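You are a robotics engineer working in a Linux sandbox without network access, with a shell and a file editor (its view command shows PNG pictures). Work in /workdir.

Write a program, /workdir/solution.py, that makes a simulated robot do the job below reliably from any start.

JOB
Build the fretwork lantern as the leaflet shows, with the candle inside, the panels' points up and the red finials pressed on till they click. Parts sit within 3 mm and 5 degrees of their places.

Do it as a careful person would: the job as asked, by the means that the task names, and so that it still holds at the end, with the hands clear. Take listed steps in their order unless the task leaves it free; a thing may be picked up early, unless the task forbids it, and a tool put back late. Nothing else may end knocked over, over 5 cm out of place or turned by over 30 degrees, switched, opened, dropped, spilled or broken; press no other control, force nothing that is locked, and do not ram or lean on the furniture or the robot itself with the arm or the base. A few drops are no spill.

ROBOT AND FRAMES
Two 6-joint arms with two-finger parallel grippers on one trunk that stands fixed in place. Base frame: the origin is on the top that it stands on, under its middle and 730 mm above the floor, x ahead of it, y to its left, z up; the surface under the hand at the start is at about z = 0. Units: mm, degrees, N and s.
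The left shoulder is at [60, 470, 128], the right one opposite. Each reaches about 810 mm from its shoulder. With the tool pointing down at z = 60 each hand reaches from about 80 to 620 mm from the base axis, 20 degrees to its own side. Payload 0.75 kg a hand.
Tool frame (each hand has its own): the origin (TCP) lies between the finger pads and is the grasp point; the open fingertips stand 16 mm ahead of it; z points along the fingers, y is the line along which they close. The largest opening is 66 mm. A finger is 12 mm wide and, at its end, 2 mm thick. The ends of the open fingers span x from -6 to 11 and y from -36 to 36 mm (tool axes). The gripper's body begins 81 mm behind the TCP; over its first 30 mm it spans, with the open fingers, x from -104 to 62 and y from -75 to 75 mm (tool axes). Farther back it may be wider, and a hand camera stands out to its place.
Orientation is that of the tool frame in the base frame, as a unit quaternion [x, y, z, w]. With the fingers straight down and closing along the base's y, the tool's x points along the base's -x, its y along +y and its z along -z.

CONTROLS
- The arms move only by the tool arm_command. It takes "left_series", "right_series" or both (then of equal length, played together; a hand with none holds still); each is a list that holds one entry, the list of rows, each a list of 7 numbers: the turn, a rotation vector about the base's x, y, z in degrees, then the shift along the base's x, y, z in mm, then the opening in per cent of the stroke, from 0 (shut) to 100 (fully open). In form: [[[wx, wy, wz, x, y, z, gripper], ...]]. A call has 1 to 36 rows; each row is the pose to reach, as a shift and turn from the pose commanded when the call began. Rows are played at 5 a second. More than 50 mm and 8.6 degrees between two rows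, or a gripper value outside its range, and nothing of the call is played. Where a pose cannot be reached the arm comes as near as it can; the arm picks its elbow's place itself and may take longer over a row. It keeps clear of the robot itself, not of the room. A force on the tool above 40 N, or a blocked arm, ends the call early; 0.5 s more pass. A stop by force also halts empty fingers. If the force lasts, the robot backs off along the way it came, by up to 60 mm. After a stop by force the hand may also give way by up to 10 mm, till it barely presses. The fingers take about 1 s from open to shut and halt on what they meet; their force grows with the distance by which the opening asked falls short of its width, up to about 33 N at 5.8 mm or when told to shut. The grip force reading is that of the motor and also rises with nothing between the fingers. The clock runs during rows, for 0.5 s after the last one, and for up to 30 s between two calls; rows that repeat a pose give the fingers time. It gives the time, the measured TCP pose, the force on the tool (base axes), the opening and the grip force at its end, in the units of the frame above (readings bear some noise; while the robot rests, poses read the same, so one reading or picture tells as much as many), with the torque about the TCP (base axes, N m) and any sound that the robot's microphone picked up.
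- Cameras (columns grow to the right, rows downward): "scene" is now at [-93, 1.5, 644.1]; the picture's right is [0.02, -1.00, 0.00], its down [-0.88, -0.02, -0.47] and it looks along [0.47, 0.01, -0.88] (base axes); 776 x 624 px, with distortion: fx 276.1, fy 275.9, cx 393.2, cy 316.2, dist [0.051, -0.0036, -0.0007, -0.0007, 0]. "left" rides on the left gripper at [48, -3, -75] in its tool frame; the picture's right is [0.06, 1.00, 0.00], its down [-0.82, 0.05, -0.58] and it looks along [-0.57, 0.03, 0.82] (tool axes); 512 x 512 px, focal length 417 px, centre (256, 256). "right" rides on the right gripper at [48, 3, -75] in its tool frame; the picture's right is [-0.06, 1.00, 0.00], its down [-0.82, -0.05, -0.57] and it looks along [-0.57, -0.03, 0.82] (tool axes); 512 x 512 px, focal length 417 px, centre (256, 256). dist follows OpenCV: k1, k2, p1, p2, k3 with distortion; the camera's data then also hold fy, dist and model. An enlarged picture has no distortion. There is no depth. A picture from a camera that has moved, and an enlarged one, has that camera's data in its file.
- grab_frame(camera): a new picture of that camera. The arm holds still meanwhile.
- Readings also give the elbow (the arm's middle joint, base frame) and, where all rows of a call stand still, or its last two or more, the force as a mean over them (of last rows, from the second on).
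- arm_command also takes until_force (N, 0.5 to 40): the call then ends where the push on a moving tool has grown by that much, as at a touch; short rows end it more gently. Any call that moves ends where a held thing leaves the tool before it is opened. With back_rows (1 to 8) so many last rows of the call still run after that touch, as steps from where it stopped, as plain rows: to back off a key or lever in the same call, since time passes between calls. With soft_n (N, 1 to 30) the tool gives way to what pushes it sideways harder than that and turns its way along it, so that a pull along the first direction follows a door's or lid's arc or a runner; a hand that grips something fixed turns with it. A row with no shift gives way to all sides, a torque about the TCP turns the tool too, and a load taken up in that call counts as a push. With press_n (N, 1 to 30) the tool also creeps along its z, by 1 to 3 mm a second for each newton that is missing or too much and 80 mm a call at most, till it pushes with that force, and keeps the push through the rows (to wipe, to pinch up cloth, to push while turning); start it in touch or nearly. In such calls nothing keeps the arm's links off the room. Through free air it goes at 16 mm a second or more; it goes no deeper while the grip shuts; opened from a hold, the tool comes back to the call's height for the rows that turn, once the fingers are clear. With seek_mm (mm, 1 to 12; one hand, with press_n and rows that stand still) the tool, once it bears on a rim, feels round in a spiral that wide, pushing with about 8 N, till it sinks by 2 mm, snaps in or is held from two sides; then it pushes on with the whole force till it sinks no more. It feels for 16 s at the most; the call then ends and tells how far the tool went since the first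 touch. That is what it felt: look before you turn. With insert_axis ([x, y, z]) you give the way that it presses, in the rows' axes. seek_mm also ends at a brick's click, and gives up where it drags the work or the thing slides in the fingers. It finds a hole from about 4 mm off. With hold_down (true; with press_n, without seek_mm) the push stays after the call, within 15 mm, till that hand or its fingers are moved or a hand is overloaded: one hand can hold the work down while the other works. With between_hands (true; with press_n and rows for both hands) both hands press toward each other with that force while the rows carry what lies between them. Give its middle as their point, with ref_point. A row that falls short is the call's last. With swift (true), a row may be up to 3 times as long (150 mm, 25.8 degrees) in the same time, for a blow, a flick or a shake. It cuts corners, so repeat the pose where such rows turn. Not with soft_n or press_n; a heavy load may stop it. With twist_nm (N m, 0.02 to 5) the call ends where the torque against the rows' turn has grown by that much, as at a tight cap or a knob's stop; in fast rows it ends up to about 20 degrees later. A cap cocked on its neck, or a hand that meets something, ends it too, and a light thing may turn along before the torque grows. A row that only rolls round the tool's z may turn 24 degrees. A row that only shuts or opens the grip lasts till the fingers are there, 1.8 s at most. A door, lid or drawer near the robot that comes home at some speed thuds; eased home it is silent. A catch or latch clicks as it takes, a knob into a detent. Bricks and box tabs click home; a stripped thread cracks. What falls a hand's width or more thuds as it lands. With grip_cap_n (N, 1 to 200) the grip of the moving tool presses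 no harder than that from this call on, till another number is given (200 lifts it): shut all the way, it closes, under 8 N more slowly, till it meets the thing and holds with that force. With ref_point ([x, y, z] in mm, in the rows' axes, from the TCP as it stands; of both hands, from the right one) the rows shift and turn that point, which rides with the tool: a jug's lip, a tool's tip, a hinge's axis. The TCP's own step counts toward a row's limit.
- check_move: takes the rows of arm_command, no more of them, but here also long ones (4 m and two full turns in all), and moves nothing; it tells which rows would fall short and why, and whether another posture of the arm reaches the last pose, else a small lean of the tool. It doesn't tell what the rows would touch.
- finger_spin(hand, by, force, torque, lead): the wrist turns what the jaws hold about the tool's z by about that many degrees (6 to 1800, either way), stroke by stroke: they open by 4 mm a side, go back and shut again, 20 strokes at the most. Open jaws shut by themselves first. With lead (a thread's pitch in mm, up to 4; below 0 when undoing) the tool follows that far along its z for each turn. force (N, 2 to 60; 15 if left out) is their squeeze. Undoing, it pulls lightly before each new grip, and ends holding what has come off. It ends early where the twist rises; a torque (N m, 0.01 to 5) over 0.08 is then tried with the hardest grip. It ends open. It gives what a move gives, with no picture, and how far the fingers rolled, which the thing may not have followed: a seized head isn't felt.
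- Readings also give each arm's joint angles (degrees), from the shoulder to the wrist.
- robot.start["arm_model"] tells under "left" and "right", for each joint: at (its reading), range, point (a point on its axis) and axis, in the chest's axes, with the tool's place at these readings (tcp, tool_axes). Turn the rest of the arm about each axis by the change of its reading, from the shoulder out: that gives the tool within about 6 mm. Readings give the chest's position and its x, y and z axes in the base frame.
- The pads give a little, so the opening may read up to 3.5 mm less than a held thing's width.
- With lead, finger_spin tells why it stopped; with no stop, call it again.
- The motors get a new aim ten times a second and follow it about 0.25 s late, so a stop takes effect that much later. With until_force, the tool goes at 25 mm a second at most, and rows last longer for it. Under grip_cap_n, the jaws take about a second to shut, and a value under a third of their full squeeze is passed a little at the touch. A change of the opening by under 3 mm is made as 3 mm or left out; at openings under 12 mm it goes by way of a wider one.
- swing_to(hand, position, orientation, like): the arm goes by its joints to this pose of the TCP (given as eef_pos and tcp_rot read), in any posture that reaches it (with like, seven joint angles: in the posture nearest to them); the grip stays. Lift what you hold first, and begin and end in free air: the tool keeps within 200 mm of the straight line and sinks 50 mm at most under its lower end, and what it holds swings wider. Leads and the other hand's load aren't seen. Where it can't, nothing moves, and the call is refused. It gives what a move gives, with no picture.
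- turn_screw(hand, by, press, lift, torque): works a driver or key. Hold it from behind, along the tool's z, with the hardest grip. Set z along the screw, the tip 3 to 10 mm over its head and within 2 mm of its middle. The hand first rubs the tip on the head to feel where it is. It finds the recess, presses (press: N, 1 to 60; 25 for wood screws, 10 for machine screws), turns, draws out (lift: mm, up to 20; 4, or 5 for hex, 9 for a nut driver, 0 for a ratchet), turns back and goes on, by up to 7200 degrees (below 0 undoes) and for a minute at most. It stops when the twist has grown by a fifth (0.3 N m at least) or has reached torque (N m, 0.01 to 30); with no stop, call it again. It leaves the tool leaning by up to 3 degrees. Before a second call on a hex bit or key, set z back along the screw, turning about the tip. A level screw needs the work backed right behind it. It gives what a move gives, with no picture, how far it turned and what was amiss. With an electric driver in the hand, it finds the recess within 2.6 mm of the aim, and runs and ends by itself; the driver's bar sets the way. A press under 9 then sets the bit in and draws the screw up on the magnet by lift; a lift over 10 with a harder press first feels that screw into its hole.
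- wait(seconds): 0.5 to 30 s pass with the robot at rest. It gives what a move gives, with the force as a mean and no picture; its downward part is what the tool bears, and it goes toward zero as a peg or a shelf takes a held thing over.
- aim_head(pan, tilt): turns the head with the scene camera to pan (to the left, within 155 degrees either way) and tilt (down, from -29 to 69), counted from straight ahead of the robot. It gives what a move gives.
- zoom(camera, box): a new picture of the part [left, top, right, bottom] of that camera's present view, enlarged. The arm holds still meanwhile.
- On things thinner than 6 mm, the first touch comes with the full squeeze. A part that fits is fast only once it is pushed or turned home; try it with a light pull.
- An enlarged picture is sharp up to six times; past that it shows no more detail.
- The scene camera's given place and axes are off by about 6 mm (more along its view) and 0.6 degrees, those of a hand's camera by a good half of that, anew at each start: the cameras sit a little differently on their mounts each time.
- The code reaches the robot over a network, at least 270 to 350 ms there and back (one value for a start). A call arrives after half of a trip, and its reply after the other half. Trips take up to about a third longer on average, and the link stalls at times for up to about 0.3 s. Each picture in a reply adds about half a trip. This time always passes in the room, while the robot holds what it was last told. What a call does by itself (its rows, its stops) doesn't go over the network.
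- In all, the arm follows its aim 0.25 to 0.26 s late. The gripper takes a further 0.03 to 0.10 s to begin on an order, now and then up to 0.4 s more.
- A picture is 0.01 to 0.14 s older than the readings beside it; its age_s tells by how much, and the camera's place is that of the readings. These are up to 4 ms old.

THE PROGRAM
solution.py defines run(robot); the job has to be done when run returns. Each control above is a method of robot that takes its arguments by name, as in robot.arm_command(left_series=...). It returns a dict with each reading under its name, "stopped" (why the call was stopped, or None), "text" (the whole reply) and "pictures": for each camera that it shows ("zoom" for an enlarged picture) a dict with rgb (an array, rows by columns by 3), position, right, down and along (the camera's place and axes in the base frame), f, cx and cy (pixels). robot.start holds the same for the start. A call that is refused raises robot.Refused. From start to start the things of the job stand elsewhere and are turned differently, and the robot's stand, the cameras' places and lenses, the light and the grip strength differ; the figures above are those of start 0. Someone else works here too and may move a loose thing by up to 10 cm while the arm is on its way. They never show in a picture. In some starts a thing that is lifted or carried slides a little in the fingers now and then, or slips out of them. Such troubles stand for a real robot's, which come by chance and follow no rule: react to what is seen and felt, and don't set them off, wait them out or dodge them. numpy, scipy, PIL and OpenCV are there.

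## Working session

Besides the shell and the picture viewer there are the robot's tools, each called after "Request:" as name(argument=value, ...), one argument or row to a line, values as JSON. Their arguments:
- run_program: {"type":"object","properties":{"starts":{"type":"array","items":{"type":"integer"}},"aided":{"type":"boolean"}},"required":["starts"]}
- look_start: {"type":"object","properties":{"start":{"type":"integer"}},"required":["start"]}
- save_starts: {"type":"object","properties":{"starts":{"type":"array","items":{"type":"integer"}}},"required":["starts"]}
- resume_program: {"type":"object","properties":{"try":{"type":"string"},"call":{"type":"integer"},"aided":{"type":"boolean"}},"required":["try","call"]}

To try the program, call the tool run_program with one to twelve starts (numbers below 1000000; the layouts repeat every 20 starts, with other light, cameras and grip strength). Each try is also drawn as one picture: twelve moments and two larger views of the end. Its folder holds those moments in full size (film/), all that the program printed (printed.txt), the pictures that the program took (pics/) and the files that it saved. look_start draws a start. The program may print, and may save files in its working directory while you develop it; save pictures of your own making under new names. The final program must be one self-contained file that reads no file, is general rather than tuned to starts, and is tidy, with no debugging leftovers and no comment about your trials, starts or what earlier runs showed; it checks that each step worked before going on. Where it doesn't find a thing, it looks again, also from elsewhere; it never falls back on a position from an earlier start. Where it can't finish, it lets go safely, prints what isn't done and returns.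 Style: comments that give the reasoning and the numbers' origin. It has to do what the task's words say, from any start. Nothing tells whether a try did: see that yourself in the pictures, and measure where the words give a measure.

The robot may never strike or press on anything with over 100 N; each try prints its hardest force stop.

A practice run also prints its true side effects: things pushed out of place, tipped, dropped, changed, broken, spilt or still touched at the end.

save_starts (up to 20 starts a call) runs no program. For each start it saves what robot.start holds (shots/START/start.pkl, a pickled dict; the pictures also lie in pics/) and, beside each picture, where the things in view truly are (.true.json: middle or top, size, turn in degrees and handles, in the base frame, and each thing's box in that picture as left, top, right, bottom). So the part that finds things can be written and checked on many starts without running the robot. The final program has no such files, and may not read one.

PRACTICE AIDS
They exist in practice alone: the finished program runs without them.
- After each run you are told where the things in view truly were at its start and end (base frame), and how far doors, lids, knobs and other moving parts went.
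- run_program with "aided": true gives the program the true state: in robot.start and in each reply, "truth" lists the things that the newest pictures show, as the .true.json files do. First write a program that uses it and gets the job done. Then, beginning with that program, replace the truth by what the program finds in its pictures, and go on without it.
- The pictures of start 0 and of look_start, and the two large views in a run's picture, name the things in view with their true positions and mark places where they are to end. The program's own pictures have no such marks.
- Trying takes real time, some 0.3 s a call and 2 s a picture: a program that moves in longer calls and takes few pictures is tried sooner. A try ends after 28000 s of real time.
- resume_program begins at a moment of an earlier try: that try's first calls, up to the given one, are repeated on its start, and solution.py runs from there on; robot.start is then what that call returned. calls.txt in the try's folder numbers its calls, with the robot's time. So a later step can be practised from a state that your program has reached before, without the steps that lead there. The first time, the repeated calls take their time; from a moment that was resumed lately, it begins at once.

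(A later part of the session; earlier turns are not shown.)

View /tmp/m.png

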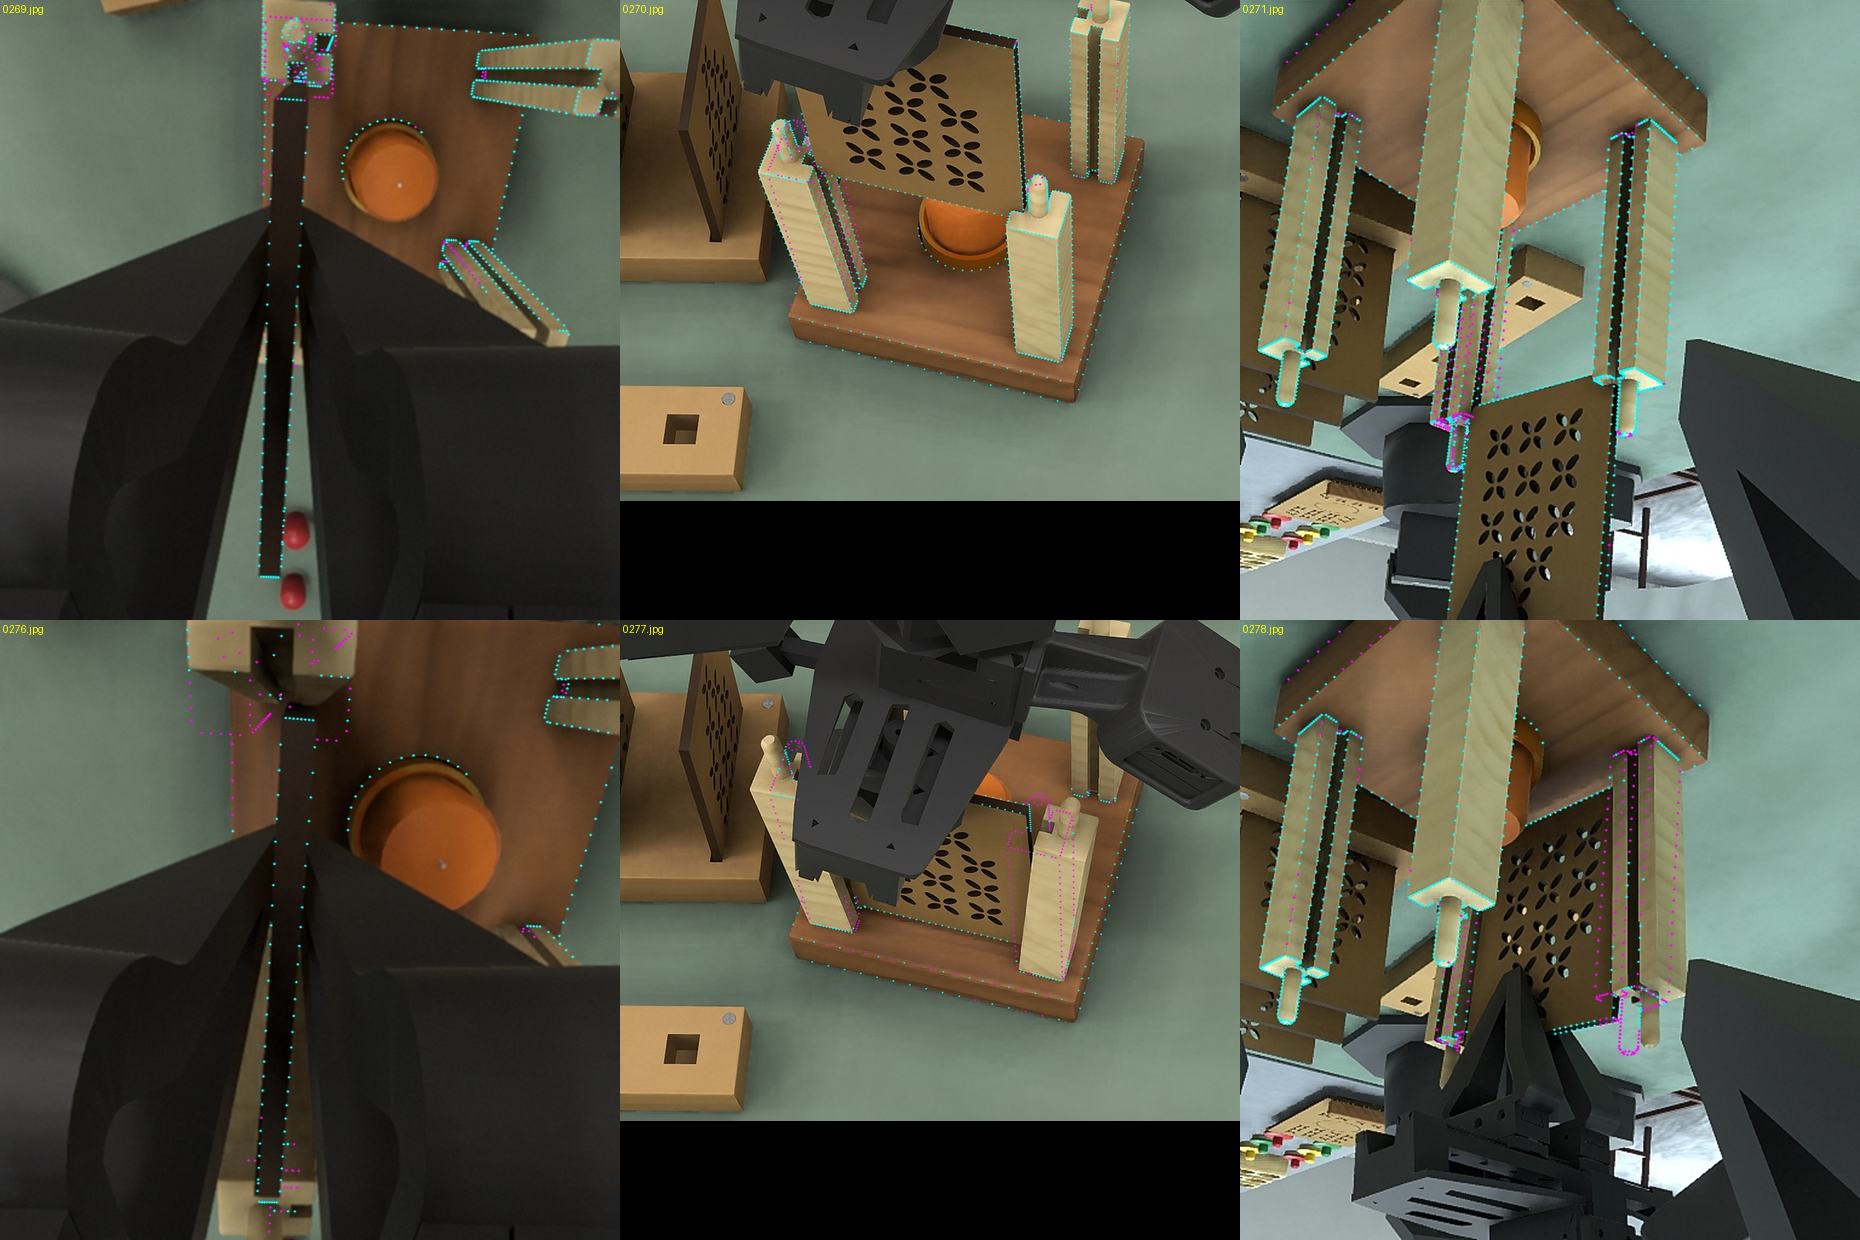

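```bash
cd /workdir && wc -l src/* && sed -n 1,140p src/j_job.py
```

```text
   126 src/a_geom.py
   149 src/b_shape.py
   210 src/c_parts.py
   185 src/d_fit.py
   287 src/e_arm.py
    89 src/f_calib.py
   172 src/g_survey.py
   219 src/h_plan.py
   405 src/i_cell.py
   602 src/j_job.py
  2444 total


# ----------------------------------------------------------------------------
# The job.
# ----------------------------------------------------------------------------
class Job(Table):
    GUIDES = {CANDLE: CUP, PANEL: POST, ROOF: POST, FINIAL: ROOF, COWL: ROOF}       # what each kind goes into
    RELAY = 4.0         # the price of setting a part down and taking it anew
    ELBOW_ROOM = 135.0  # loose parts nearer to the lantern's axis can't be taken once it stands
    RAKE = 150.0        # the length of a stroke that draws a part into reach
    SPARE = np.array([3.5, 2, 14, 4, 4, 6])     # degrees at each joint's end that leave some 10 mm of reach

    def __init__(self, robot):
        super().__init__(robot)
        self.site, self.placed = None, False

    # -- where to build --
    @staticmethod
    def rise(kind):
        """How far above its seat a part is clear of the lantern."""
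        return kind.entry + (PIN if kind is PANEL else 0) + 10

    def lift(self, thing):
        if self.built() and apart(thing.pose, self.foot.pose) < FOOT.radius and thing.pose[2, 3] > 12:
            return self.rise(thing.kind)
        return 28 if thing.rest.rack else 12

    @staticmethod
    def gaps(points, solids):
        """The room round each of these points."""
        flat = points.reshape(-1, 3)
        return np.min([solid.distance(apply(inv(T), flat)) for solid, T in solids], axis=0).reshape(points.shape[:-1])

    def best_site(self, sites, price, margin):
        """Adds to each site's price that of bringing every part to its seat there. Returns the least, and its site."""
        for kind in (PANEL, POST, ROOF, FINIAL, COWL, CUP):
            sources = [handling(self.arms, kind, [thing.pose], self.lift(thing))[0] for thing in self.loose(kind)]
            for seat in kind.seats if sources else []:
                there = handling(self.arms, kind, sites @ seat, self.rise(kind), margin)
                relayed = there.min(axis=1) + (self.RELAY / 2 if kind.standing else np.inf)
                direct = [(there + here - here.min()).min(axis=1) if np.isfinite(here.min()) else relayed
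                          for here in sources]
                price = price + np.minimum(direct, relayed).mean(axis=0) * (1.0 if kind.standing is None else 0.5)
            sites, price = (k[np.argsort(price)[:300]] for k in (sites, price))
        return price[0], sites[0]

    def choose_site(self):
        """The place for the foot at which the arms can best bring every part to its seat.
        A new place should have reach to spare, since the foot lands a few millimetres off."""
        sites = np.array([self.foot.pose] + [frame([x, y, 0], rot_z(a)) for x in range(130, 350, 10)
                                             for y in range(-150, 200, 10) for a in range(0, 90, 10)])
        small = [thing for thing in self.loose() if thing.kind.round]
        rim = np.array([(x, y, 10, 1) for x, y in itertools.product(range(-64, 65, 16), repeat=2)
                        if max(abs(x), abs(y)) == 64 or x == y == 0])
        room = self.gaps((rim @ sites.transpose(0, 2, 1))[..., :3], self.solids(but=small + [self.foot])).min(axis=1)
        room[0] = 30.0
        sites, price = sites[room > 6], np.maximum(25 - room[room > 6], 0) / 10
        for thing in small:
            price += self.RELAY / 2 * np.array([self.in_the_way(thing, site) for site in sites])
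        # The head should see every panel's face, not its edge.
        sight = np.degrees(np.arctan2(*(sites[:, :2, 3] - self.head.eye[:2]).T[::-1]))
        price += np.maximum(25 - np.abs(wrap([yaw_of(site) for site in sites] - sight, 90)), 0) / 10
        options = [self.best_site(sites[:1], price[:1], 3.0), self.best_site(sites, price + self.RELAY / 2, self.SPARE),
                   self.best_site(sites, price + 3 * self.RELAY, 2.0)]
        self.site = min(options, key=lambda option: option[0])[1]
        log('site', brief(self.site), [round(float(o[0]), 1) for o in options], 'foot', brief(self.foot.pose))  # dev

    def in_the_way(self, thing, site):
        if thing.kind in (CUP, CANDLE):         # these are taken while the foot is still bare
            return np.abs(apply(inv(site), thing.pose[:3, 3])[:2]).max() < 64 + thing.kind.radius + 14
        return apart(thing.pose, site) < self.ELBOW_ROOM + thing.kind.radius

    # -- bringing parts --
    def plan(self, thing, goals, rise, holds=None, tight=False):
        return make_plan(self.ready, self.solids(but=[thing]), thing, self.lift(thing), goals, rise, holds, tight)

    def free_spots(self, thing):
        """Poses in which a thing can stand out of the lantern's way, each with a price for being cramped or far."""
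        kind, site = thing.kind, self.foot.pose if self.built() else self.site
        spots = np.array([frame([x, y, 0], rot_z(a)) for x in range(110, 440, 20) for y in range(-340, 341, 20)
                          for a in ([0] if kind.round else [0, 30, 60])])
        room = self.gaps(spots[:, :3, 3] + 10 * UP, self.solids(but=[thing])) - kind.radius
        far = lengths(spots[:, :3, 3] - site[:3, 3]) > self.ELBOW_ROOM + kind.radius + 10
        free = (room > 15) & (far | (thing is self.foot))
        spots = spots[free]
        return spots, np.maximum(50 - room[free], 0) / 15 + lengths(spots[:, :3, 3] - thing.pose[:3, 3]) / 400

    def onward(self, kind, poses, goals, rise):
        """The price of bringing a part from each of these poses to one of goals."""
        return (handling(self.arms, kind, poses, 12) + handling(self.arms, kind, goals, rise).min(axis=0)).min(axis=1)

    def plan_relay(self, thing, goals, rise):
        """A plan that stands a thing on a free spot from which it can be brought to one of goals,
        at the cost of both moves."""
        kind = thing.kind
        if kind.standing is None:
            return None
        spots, price = self.free_spots(thing)
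        there = handling(self.ready, kind, spots, 12)
        price += (there + handling(self.ready, kind, [thing.pose], self.lift(thing))).min(axis=1)
        price += self.onward(kind, spots, goals, rise)
        best = None
        for k in np.argsort(price)[:5]:
            first = np.isfinite(price[k]) and self.plan(thing, [spots[k]], 12)
            stood = Thing(kind, spots[k], kind.standing)
            second = first and make_plan(self.arms, self.solids(but=[thing]), stood, 12, goals, rise)
            if second:
                first.cost += second.cost + self.RELAY
                best = first if best is None or first.cost < best.cost else best
        return best

    def plan_righting(self, thing, goals, rise):
        """For a thing that has tumbled: a plan to let go of it so nearly upright that it stands,
        or else lying so that it can be brought to one of goals. One grasp turns it by 100 degrees at the most."""
        kind = thing.kind
        spots, price = self.free_spots(thing)
        price += handling(self.ready, kind, spots, 12).min(axis=1)
        price += np.maximum(90 - self.gaps(spots[:, :3, 3] + 10 * UP, self.solids(but=[thing])), 0) / 20
        spots, holds = spots[np.argsort(price)[:60:10]], kind.holds + steep_holds(kind)
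        for tilt in [*filter(kind.rights_itself, (0, 15, 30, 45)), 90]:
            poses = np.array([spot @ frame(R=rot_z(yaw)) @ kind.tipped(tilt) @ frame(R=rot_z(roll)) for spot in spots
                              for yaw in range(0, 360, 30) for roll in (QUARTERS if kind is POST else [0])])
            if tilt == 90:
                onward = self.onward(kind, poses, goals, rise)
                poses = poses[onward < onward.min() + 1]
            plan = len(poses) and self.plan(thing, poses, 12, holds)
            if plan:
                return plan
        return None

    def fetch(self, things, goals, rise, holds=None):
        """Takes one of the things in a grasp that serves for one of goals, by way of a free spot if need be."""
        for thing in things:
            if not thing.sure:
                self.examine(thing)
        for _ in range(7):
            direct = list(filter(None, (self.plan(thing, goals, rise, holds) for thing in things)))
            plans = direct.copy()
            if all(plan.cost > 2 * self.RELAY for plan in direct):
                plans += filter(None, (self.plan_relay(thing, goals, rise) for thing in things))
```

```bash
cd /workdir && sed -n 140,420p src/j_job.py
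```

```text
                plans += filter(None, (self.plan_relay(thing, goals, rise) for thing in things))
            if not plans:
                plans += filter(None, (self.plan_righting(thing, goals, rise) for thing in things if thing.tumbled))
            if not plans:
                plans = direct = list(filter(None, (self.plan(t, goals, rise, holds, tight=True) for t in things)))
            if not plans:
                raise Trouble(f"neither arm can bring the {things[0].kind.name} to its place")
            plan = min(plans, key=lambda p: p.cost)
            log(plan.thing.kind.name, 'direct' if plan in direct else 'RELAY', plan.arm.name, round(plan.cost, 1), 'lean', round(180 - tilt_of(plan.grasp)), brief(plan.thing.pose @ plan.turn), brief(plan.goal))  # dev
            if self.take(plan, self.lift(plan.thing)):
                if plan in direct:
                    return plan.arm
                self.set_down(plan.arm, plan.goal)
        raise Trouble(f"the {things[0].kind.name} can't be got hold of")

    def station(self, arm, goals, rise):
        """Of the held part's poses at goals, the best one for the way that it is held now."""
        kind = arm.load.kind
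        goal = best_station(Room(arm, self.solids(), kind.opening), kind, goals, inv(arm.hold), rise, tight=True)[1]
        if goal is None:
            raise Trouble(f"the {kind.name} can't be put in its place as it is held")
        return goal

    def is_shut_in(self, thing):
        """Whether the lantern, once it stands, will keep the hands from a part that they must lean over it to take."""
        solids = self.solids(but=[self.foot] + [other for other in self.loose() if other.kind.round])
        tower = [(box((-72, 72), (-72, 72), (0, EAVES + 45)), self.site)]
        plans = [make_plan(self.arms, solids + more, thing, 12, [thing.pose], 12) for more in ([], tower)]
        return plans[0] and (plans[1] is None or plans[1].cost > plans[0].cost + 2 * self.RELAY)

    def clear_site(self):
        for _ in range(12):
            things = (t for t in self.loose() if t.kind.round and (
                self.in_the_way(t, self.site) or t.kind in (FINIAL, COWL) and self.is_shut_in(t)))
            plan = next(filter(None, (self.plan_relay(t, shifted(self.site @ t.kind.seats, t.kind.proud * UP),
                                                      self.rise(t.kind)) for t in things)), None)
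            if plan is None:
                return
            log(plan.thing.kind.name, 'ASIDE', plan.arm.name, round(plan.cost, 1), 'lean', round(180 - tilt_of(plan.grasp)), brief(plan.thing.pose @ plan.turn), brief(plan.goal))  # dev
            if self.take(plan, self.lift(plan.thing)):
                self.set_down(plan.arm, plan.goal)

    def on_site(self, within):
        """Whether the foot is within so many millimetres, and as many degrees, of its site."""
        turn = wrap(yaw_of(self.foot.pose) - yaw_of(self.site), 90)
        return apart(self.foot.pose, self.site) < within and abs(turn) < within and tilt_of(self.foot.pose) < 4

    def place_foot(self):
        """Clears the site and brings the foot there; and again if it stands badly once the arms are calibrated
        on it, or if someone moves it while it is bare."""
        self.needed(FOOT)
        if self.built() or self.placed and self.on_site(8):
            return
        if self.busy and self.busy.load is not self.foot:
            self.put_back(self.busy)
        for _ in range(3):
            if not self.busy:
                self.clear_site()
            if self.busy or not self.on_site(3):
                arm = self.busy or self.fetch([self.foot], [self.site], 12)
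                self.set_down(arm, self.station(arm, [self.site], 12))
            self.calibrate_all()
            self.hunt_all()
            self.choose_site()
            if self.on_site(3):
                break
        self.site = self.foot.pose
        self.clear_site()
        self.placed = True

    # -- putting parts in --
    def guides(self, kind, place):
        return [g for g in self.built(self.GUIDES.get(kind, FOOT)) if apart(g.place, place) < 70]

    def post_lookout(self, arm, kind, place):
        """Brings the other hand's camera to where it sees the held part from the side. The hand's own camera
        looks along the pads, and can hardly tell how a part has swung between them."""
        other = next((other for other in self.ready if other is not arm), None)
        if other is None or self.lookout:
            return
        mouth = shifted(self.foot.pose @ place, (kind.entry + 2) * UP)
        marks, across = apply(mouth, np.vstack([kind.tips, kind.core])), arm.tool[:3, 1]
        weights = np.r_[np.full(len(kind.tips), 1 / len(kind.tips)), np.full(len(kind.core), 1 / len(kind.core))]
        screens = self.solids() + arm.solids(arm.readings(shifted(arm.tool, (mouth - arm.carried)[:3, 3])))
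        room = self.room(other, also=arm.solids(arm.readings(shifted(arm.tool, -self.rise(kind) * UP))))

        def price(q):
            eye = other.camera_at(q)[:3, 3]
            return (strain(other, other.tool_at(q), 0) / 4 - 2 * abs(unit(mouth[:3, 3] - eye) @ across)
                    + weights @ hidden(eye, marks, screens, 0.0))

        choice = other.viewpoints([mouth[:3, 3] - 0.5 * kind.entry * UP], 280, 440)[:200]
        choice = [q for q in sorted(choice, key=price)[:40] if np.isfinite(price(q)) and room.at(q, 50.0) >= 50.0]
        if choice:
            q = min(choice, key=lambda q: price(q) + weights @ hidden(self.head.eye, marks, other.solids(q), 5.0) / 2)
            log('   lookout', round(price(q), 2), (other.camera_at(q) - mouth)[:3, 3], len(choice))  # dev
            self.go(other, q)
            self.lookout = other

    def watch(self, arm, kind, place):
        """Pictures from the hand, the lookout and the head, which tell how the lantern stands.
        What is left of each camera's error is taken out by fitting the lantern in its picture."""
        parts = [part for part in self.built() if KIT.index(part.kind) < KIT.index(kind) and not part.kind.round]
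        lantern, others = self.lantern(parts), self.solids(but=[self.foot] + parts)
        point = apply(self.foot.pose @ place, 0.5 * kind.entry * UP)
        views = [arm.look(), self.head_shot(point)]
        if self.lookout:
            views.insert(1, self.lookout.look(point))
            views[1].screens += arm.solids()
        if arm.load:
            arm.load.pose = arm.carried
            others += arm.load.solids()
        fit = fit_pose(views[-1:], lantern, self.foot.pose, [1.5, 1.5, 0.03, 0.02, 0.02, 1.0], others, tries=500)
        if fit.support > 0.6 and fit.count > 40:
            self.put(self.foot, upright(shifted(fit.pose, -fit.pose[2, 3] * UP)))
        sigma = [0.7, 0.7, 0.5, 0.1, 0.1, 0.15]
        fits = [fit_pose([view], lantern, self.foot.pose, sigma, others, tries=400) for view in views]
        found = [(view, fit) for view, fit in zip(views, fits) if fit.support > 0.55 and fit.count > 20]
        if not found:
            raise Trouble("the lantern isn't where it was")
        if self.lookout: log('      reg', *['%.2f/%d %s' % (f.support, f.count, difference(f.pose, self.foot.pose)[:3]) for f in fits])  # dev
        for view, fit in found:
            view.correct(self.foot.pose @ inv(fit.pose))
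        views[0].slack = 16 * fits[0].covariance[:3, :3]        # a fit to a few edges is four times worse than it says
        return views

    def mouth(self, views, kind, place):
        """A part's pose as it first touches its place, allowing for how the parts that guide it stand just now."""
        T, guides = shifted(place, kind.entry * UP), self.guides(kind, place)
        if guides:
            points = np.array([[*(g.place if g.kind is POST else T)[:2, 3], T[2, 3]] for g in guides])
            moved = []
            for guide, point in zip(guides, points):
                fit = self.fit(views, guide, [guide.pose], [0.4, 0.4, 0.1, 0.4, 0.4, 0.1 if guide.kind.round else 0.8])
                seat = inv(self.foot.pose) @ fit.pose if fit.support > 0.7 else guide.seat
                moved.append(apply(seat @ inv(guide.place), point) - point)
            levers = points - T[:3, 3]
            turn = np.cross(levers, moved)[:, 2].sum() / ((levers ** 2).sum() + 1.0)
            T = nudged(T, np.r_[np.mean(moved, axis=0)[:2], 0, 0, 0, np.degrees(turn)])
            log('      guides', np.array(moved)[:, :2].ravel())  # dev
        return self.foot.pose @ T

    def take_aim(self, arm, place, turn):
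        """Looks at the held part and at its place. Returns its pose as it first touches that, how far each of its
        tips is from there, and where the arm's readings put it, less where it is seen."""
        thing, kind = arm.load, arm.load.kind
        views = self.watch(arm, kind, place)
        self.see_load(arm, views, 0.5)
        mouth = self.mouth(views, kind, place) @ turn
        tips = apply(thing.pose, kind.tips)
        return mouth, tips - apply(mouth, kind.tips), (apply(arm.carried, kind.tips) - tips).mean(axis=0)

    def enter(self, arm, place, turn):
        """Gets the held part's tips into their holes. The arm lands within about half a millimetre of its aim, which
        is all the play there is, so it touches down lightly, looks, and tries again with the miss taken out.
        Returns where the arm's readings put the part, less where it is seen."""
        kind = arm.load.kind
        thing = arm.load  # dev
        middle, bias, planned = kind.tips.mean(axis=0), np.zeros(3), arm.hold
        for attempt in range(10):
            if attempt == (0 if kind is PANEL else 3):
                self.post_lookout(arm, kind, place)
            mouth, miss, offset = self.take_aim(arm, place, turn)
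            log('   aim', attempt, 'miss', miss.mean(axis=0), 'turn', difference(thing.pose, mouth)[3:], 'reg', offset)  # dev
            if norm(difference(arm.hold, planned)[3:]) > 8:
                raise Trouble(f"the {kind.name} has swung round in the fingers")
            T = shifted(mouth, offset + bias) @ inv(arm.hold)
            if attempt == 0 and kind is PANEL:          # there are only 2 mm between its ends and the pins
                arm.settle(shifted(T, (PIN + 6) * UP), apply(arm.hold, middle), within=1.0, tries=2)
            arm.slide(shifted(T, 5 * UP), pace=4)
            arm.settle(shifted(T, 5 * UP), apply(arm.hold, middle), within=0.7, tries=2)
            for push in (4.5, 7.5, 10.5):       # the joints may also stick short of their aim, with nothing touched
                arm.slide(shifted(T, -push * UP), pace=1.5, free=False)
                if arm.tool[2, 3] - T[2, 3] < -2.8 or arm.pressure > 1.5:
                    break
            mouth, miss, offset = self.take_aim(arm, place, turn)
            log('   try', attempt + 1, 'miss', miss.mean(axis=0), round(miss[:, 2].max(), 1), 'turn', difference(thing.pose, mouth)[3:], 'F', arm.reply[arm.name + '_wrist_force'], 'reg', offset)  # dev
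            if miss[:, 2].max() < -2.0 and norm(miss.mean(axis=0)[:2]) < 2.5:
                return offset
            bias -= 0.4 * np.clip(miss.mean(axis=0), -1.5, 1.5) * (1, 1, 0)
            arm.slide(shifted(arm.tool, (5 - min(miss[:, 2].min(), 0)) * UP), pace=3, free=False)
        raise Trouble(f"the {kind.name} won't go into its place")

    def lower(self, arm, place, goal):
        """Lowers the part to the goal in stages, each checked, and leans on it with 5 to 10 N if it sticks.
        The soft arm presses with about 0.7 N for each millimetre by which its aim lies beyond."""
        thing, kind = arm.load, arm.load.kind
        for stage in np.r_[np.arange(arm.carried[2, 3] - goal[2, 3] - 14, 10, -28), 0]:
            near = stage + (4.0 if stage else 2.0 + kind.proud)
            for push in (0.0 if stage else 3.0, 8.0, 14.0):
                arm.slide(shifted(goal, (stage - push) * UP) @ inv(arm.hold), pace=3, free=False)
                log('   lower', round(stage), push, difference(arm.carried, goal), arm.reply[arm.name + '_wrist_force'])  # dev
                if arm.carried[2, 3] - goal[2, 3] < near:
                    break
                self.see_load(arm, self.watch(arm, kind, place), 0.5)       # it may only have slid in the fingers
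                log('   looked', difference(thing.pose, self.foot.pose @ place)[:3], round(tilt_of(thing.pose), 1))  # dev
                if apart(thing.pose, self.foot.pose @ place) > 4 or tilt_of(thing.pose) > 5:
                    raise Trouble(f"the {kind.name} has caught on something")
                if thing.pose[2, 3] - place[2, 3] < near:
                    break
            else:
                if stage or thing.pose[2, 3] - place[2, 3] > 0.3 * kind.entry:      # else it will drop home by itself
                    raise Trouble(f"the {kind.name} sticks on its way in")

    def bring(self, kind, place):
        """Fetches a part, lowers it into its place and lets go of it."""
        goals, rise = [shifted(self.foot.pose @ place, kind.proud * UP)], self.rise(kind) - kind.proud
        misfits = [thing for thing in self.loose(kind) if apart(thing.pose, goals[0]) < 15]
        arm = self.busy or self.fetch(misfits or self.needed(kind), goals, rise)
        thing, goal = arm.load, self.station(arm, goals, rise)
        turn = inv(goals[0]) @ goal
        self.go(arm, arm.joints_for(shifted(goal, rise * UP) @ inv(arm.hold)))
        arm.snapped = False
        offset = self.enter(arm, place, turn)
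        self.lower(arm, place, shifted(self.foot.pose @ place @ turn, offset))
        thing.place = thing.seat = place
        thing.done = kind is FINIAL and arm.snapped
        self.leave(arm)
        return thing

    def sits(self, thing):
        """Looks whether a part sits in its place: in the hand's and the head's picture together,
        or else in either alone, since the two may disagree by a millimetre."""
        kind, place = thing.kind, thing.place
        views = self.watch(min(self.arms, key=lambda arm: apart(arm.tool, self.foot.pose)), kind, place)
        middle, sigma = kind.core.mean(axis=0), [1.0, 1.0, 1.0, 0.7, 0.7, 0.1 if kind.round else 1.0]
        for some, enough in ((views, 0.8), (views[1:], 0.7), (views[:1], 0.7)):
            fit = self.fit(some, thing, [shifted(self.foot.pose @ place, kind.proud * UP)], sigma)
            seat = inv(self.foot.pose) @ fit.pose
            log('   left at', round(fit.support, 2), fit.count, difference(seat, place), len(some))  # dev
            if (fit.support > enough and fit.count > 25 and tilt_of(seat) < 4
                    and norm(apply(seat, middle) - apply(place, middle)) < 3.0 + kind.proud):
                thing.pose, thing.seat = fit.pose, seat
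                return not (kind is POST and self.face(thing, views))
        return False

    def press_on(self, finial):
        """Presses a finial on with the end of the shut fingers, since it would slide in their grip.
        It clicks at 10 to 20 N."""
        ways = []
        for arm, lean in itertools.product(self.ready, (0, 10, -10, 20, -20, 30, -30)):
            R, point = pointing(0, lean), TIP + (5.5 * np.sign(lean), 0, 0)         # the end's lowest point
            touch = frame(FINIAL_HEIGHT * UP - R @ point, R)
            room = Room(arm, self.solids(but=[finial]), 0.0)
            price, pose = best_station(room, FINIAL, [upright(finial.pose)], touch, 15)
            if pose is not None:
                ways.append((price + (lean / 10) ** 2 + apart(arm.tool, pose) / 200, arm, point, pose @ touch))
        if not ways:
            raise Trouble("neither arm can press on the finial")
        _, arm, point, T = min(ways, key=lambda way: way[0])
        self.use(arm)
        self.go(arm, arm.joints_for(shifted(T, 15 * UP)), opening=0.0)
        arm.snapped = False
        arm.slide(shifted(T, 5 * UP), pace=4)
        arm.settle(shifted(T, 5 * UP), point, within=1.0, tries=3)
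        arm.slide(T, pace=2, free=False)
        for force in range(9, 37, 3):
            arm.bear(arm.readings(T), point, force)
            log('   press', arm.name, force, apply(arm.tool, point) - apply(T, point), difference(arm.tool, T)[3:], arm.reply[arm.name + '_wrist_force'])  # dev
            if arm.snapped or arm.pressure > 27:      # the robot stops at 40 N
                break
        finial.done = arm.snapped
        arm.bear(arm.readings(T), point, 0)
        arm.draw_back(20)
        if not finial.done:
            raise Trouble("the finial didn't click")

    def install(self, kind, place):
        """Fills a place; tried again, it goes on from where it got to."""
        self.place_foot()
        thing = next((part for part in self.built(kind) if np.allclose(part.place, place)), None)
        thing = thing or self.bring(kind, place)
        if not thing.done and not self.sits(thing):
            self.use(None)          # the hand may have been in the head's way
            if not self.sits(thing):
                view = self.head_shot(thing.pose[:3, 3])
                thing.pose = self.fit([view], thing, [thing.pose], [2, 2, 5, 3, 3, 2], 2500).pose
                thing.seat = thing.place = None
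                raise Trouble(f"the {kind.name} doesn't sit in its place")
        if kind is FINIAL and not thing.done:
            self.press_on(thing)
```

```bash
cd /workdir && sed -n 420,605p src/j_job.py
```

```text
            self.press_on(thing)
        thing.done = True

    # -- parts out of reach --
    def strays(self):
        """The small parts that neither hand could take, even with nothing else on the table."""
        stood = {thing: Thing(thing.kind, frame([*thing.pose[:2, 3], 0]), thing.kind.standing)
                 for thing in self.loose() if thing.kind.round}
        return [thing for thing, same in stood.items() if not make_plan(self.arms, STAND, same, 12, [same.pose], 12)]

    def rakes(self, thing):
        """Poses of a post behind a thing, from which a stroke draws it into reach along a free way.
        The post leans over the thing, which keeps that from tipping."""
        kind = thing.kind
        starts = np.array([frame([*thing.pose[:2, 3], 0], rot_z(a)) for a in ALL_ROUND])
        ways = starts[:, None] @ np.array([frame([x, 0, 0]) for x in np.linspace(-50, self.RAKE - 10, 12)])
        free = self.gaps(ways[..., :3, 3] + 10 * UP, self.solids(but=[thing])).min(axis=1) > kind.radius + 10
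        price = np.where(free, handling(self.ready, kind, ways[:, -1], 12).min(axis=1), np.inf)
        return [start @ frame([-kind.radius - 20, 0, 4]) @ POST.tipped(tilt) @ frame(R=rot_z(roll))
                for start in starts[price < price.min() + 1.5] for tilt in (35, 45) for roll in QUARTERS]

    def rake(self, thing):
        """Draws a thing nearer with a post, which is held high up to reach the farther."""
        goals = self.rakes(thing)
        if not goals:
            raise Deadlock(f"the {thing.kind.name} can't be drawn into reach")
        arm = self.busy or self.fetch(self.loose(POST) or self.built(POST), goals, 30, reaching((0, 0, 88.0), QUARTERS))
        goal = self.station(arm, goals, 30)
        way = unit(goal[:3, 2] * (1, 1, 0))
        self.go(arm, arm.joints_for(shifted(goal, 30 * UP) @ inv(arm.hold)))
        self.see_load(arm, [arm.look()], 0.5)
        if self.room(arm).along(shifted(goal, 30 * UP) @ inv(arm.hold), self.RAKE * way, 0.0) < 0:
            raise Trouble(f"there is no room to draw the {thing.kind.name} nearer")
        for move in (0 * way, self.RAKE * way, (self.RAKE - 10) * way + 30 * UP):
            arm.slide(shifted(goal, move) @ inv(arm.hold), pace=4, free=False)
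            v = self.head_shot(apply(arm.carried, (0, 0, 0))); f = self.fit([v], arm.load, [arm.carried], [4, 4, 2, 1, 1, 1]); log('   raking', brief(arm.carried), round(tilt_of(arm.carried), 1), round(f.support, 2), difference(f.pose, arm.carried), arm.q)  # dev

    def rake_in(self):
        """Borrows a post from the lantern, draws a part that is out of reach nearer with it, and puts it back."""
        for thing in self.strays()[:1]:
            self.rake(thing)
        for place in self.unfilled(POST):
            self.install(POST, place)
        self.locate()
        for thing in self.strays():
            raise Trouble(f"the {thing.kind.name} is still out of reach")

    # -- when things go wrong --
    def put_back(self, arm):
        """Stands the held thing on a free spot, or lowers it into the rack that it came from, and lets go."""
        thing, kind = arm.load, arm.load.kind
        if not thing.rest.rack:
            spots, price = self.free_spots(thing)
            goals = spots[np.argsort(price)[:40]] @ kind.tipped(0)
            goal = best_station(Room(arm, self.solids(), kind.opening), kind, goals, inv(arm.hold), 12, tight=True)[1]
            return self.set_down(arm, thing.home if goal is None else goal)
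        home = self.station(arm, [thing.home], 28)
        self.go(arm, arm.joints_for(shifted(home, 30 * UP) @ inv(arm.hold)))
        for aside in ((0, 0), (0, 0), (1.5, 0), (-1.5, 0), (0, 1), (0, -1), (3, 0), (-3, 0)):
            self.see_load(arm, [arm.look()], 0.5)
            above = shifted(home @ frame([*aside, 0]), 24 * UP) @ inv(arm.hold)
            arm.settle(above, apply(arm.hold, kind.tips.mean(axis=0)), within=0.7, tries=3)
            arm.slide(shifted(above, -27 * UP), pace=3, free=False)
            if arm.carried[2, 3] - home[2, 3] < 6:
                return self.leave(arm)
            arm.slide(above, pace=4, free=False)
        raise Trouble(f"the {kind.name} won't go back into its rack")

    def draw_out(self, arm):
        """Lifts the held part clear of the lantern, which it may be pushing aside or tipping.
        If the lantern comes up with it, the part is lowered again and left where it is."""
        kind, start = arm.load.kind, arm.tool
        height = max(kind.seats[0][2, 3] + self.rise(kind) - arm.carried[2, 3], 0)
        if arm.joints_for(shifted(start, height * UP), margin=-1.0) is None:
            return
        if height > self.rise(kind) - kind.entry + 15:
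            arm.slide(shifted(start, 15 * UP), pace=2, free=False)
            fit = fit_pose([self.head_shot(self.foot.pose[:3, 3] + EAVES / 2 * UP)], self.lantern(self.built()),
                           self.foot.pose, [6, 6, 4, 3, 3, 3], arm.load_solids(), 6000)
            log('   drawn out', round(fit.support, 2), difference(fit.pose, self.foot.pose))  # dev
            if fit.support > 0.65 and (tilt_of(fit.pose) > 3 or fit.pose[2, 3] > 7):
                arm.slide(start, pace=2, free=False)
                self.leave(arm)
                raise Deadlock(f"the {kind.name} is jammed in the lantern")
        arm.slide(shifted(start, height * UP), pace=3, free=False)

    def recover(self):
        """Takes stock: what the fingers still hold, and where everything else is."""
        for arm in self.arms:
            arm.relax()
            if arm.load and arm.opening < min(0.4 * arm.load.kind.width, 3.0):
                self.forget(arm.load)
                arm.load = arm.hold = None
            if not arm.load and arm.asked == 0:
                arm.grip(min(arm.opening + 14, Arm.STROKE))
                arm.draw_back(BACK_OFF)
            if arm.by_mast:
                arm.draw_back(BACK_OFF)
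            if arm.load and self.built() and apart(arm.carried, self.foot.pose) < FOOT.radius:
                self.draw_out(arm)
        self.locate()

    def insist(self, step, *arguments):
        """Tries a step till it works, eight times at the most. Returns whether it did.
        A part that has failed twice in one grasp is put back, to be taken anew."""
        for attempt in range(8):
            try:
                if attempt:
                    self.recover()
                if self.busy and attempt % 2 == 0:
                    self.put_back(self.busy)
                step(*arguments)
                checkpoint(self, step.__name__ + str(len(self.built())))  # dev
                return True
            except (Trouble, self.robot.Refused, ValueError) as trouble:    # the last from a fit with nothing to go on
                print(f"Trouble: {trouble}.")
                log('TROUBLE', trouble if isinstance(trouble, Trouble) else __import__('traceback').format_exc())  # dev
                if isinstance(trouble, Deadlock):
                    break
        return False

    # -- the whole of it --
    def find_foot(self):
        self.survey()
        self.needed(FOOT)
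        self.calibrate_all()

    def find_kit(self):
        self.survey()
        self.hunt_all()
        self.choose_site()

    def unfilled(self, kind):
        filled = [part.place for part in self.built(kind) if part.done]
        return [place for place in kind.seats if not any(np.allclose(place, other) for other in filled)]

    def fill(self, *kinds):
        return all(self.insist(self.install, kind, place) for kind in kinds for place in self.unfilled(kind))

    def build(self):
        for step in (self.find_foot, self.find_kit, self.place_foot):
            if step.__name__ in self.__dict__.setdefault('steps', []): continue  # dev
            self.steps.append(step.__name__)  # dev
            if not self.insist(step):
                return
        if self.fill(CUP, CANDLE, POST):
            if self.strays():       # once the panels are in, no post can be borrowed
                self.insist(self.rake_in)
            self.fill(POST, PANEL, ROOF, FINIAL, COWL)

    def lay_down(self, arm):
        """Lowers the held thing as it hangs, at a free spot if there is a way to one, and lets go once it bears."""
        spots, price = self.free_spots(arm.load)
        hanging = frame(R=arm.carried[:3, :3])
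        hanging[2, 3] = -apply(hanging, arm.load.kind.cloud)[:, 2].min()
        with contextlib.suppress(Trouble):
            goal = self.station(arm, spots[np.argsort(price)[:60]] @ hanging, 12)
            self.go(arm, arm.joints_for(shifted(goal, 12 * UP) @ inv(arm.hold)))
        start = arm.tool
        for down in np.arange(arm.carried[2, 3] - hanging[2, 3] + 2, 0, -8)[::-1]:
            arm.slide(shifted(start, -down * UP), pace=3, free=False)
            if start[2, 3] - arm.tool[2, 3] < down - 6:
                break
        self.leave(arm)

    def finish(self):
        """Empties the hands, in the gentlest way that works, and takes them clear."""
        for step in (lambda arm: self.recover(), self.put_back, self.lay_down, self.use):
            try:
                if self.busy or step == self.use:
                    step(self.busy)
            except Trouble as trouble:
                print(f"Trouble: {trouble}.")
        left = [f"{kind.name} ({len(self.unfilled(kind))})" for kind in KIT[1:] if self.unfilled(kind)]
        print("Not yet built in: " + ", ".join(left) if left else "The lantern is built.")


def run(robot):
    job = Job(robot)
    try:
        job.build()
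    finally:
        job.finish()
```

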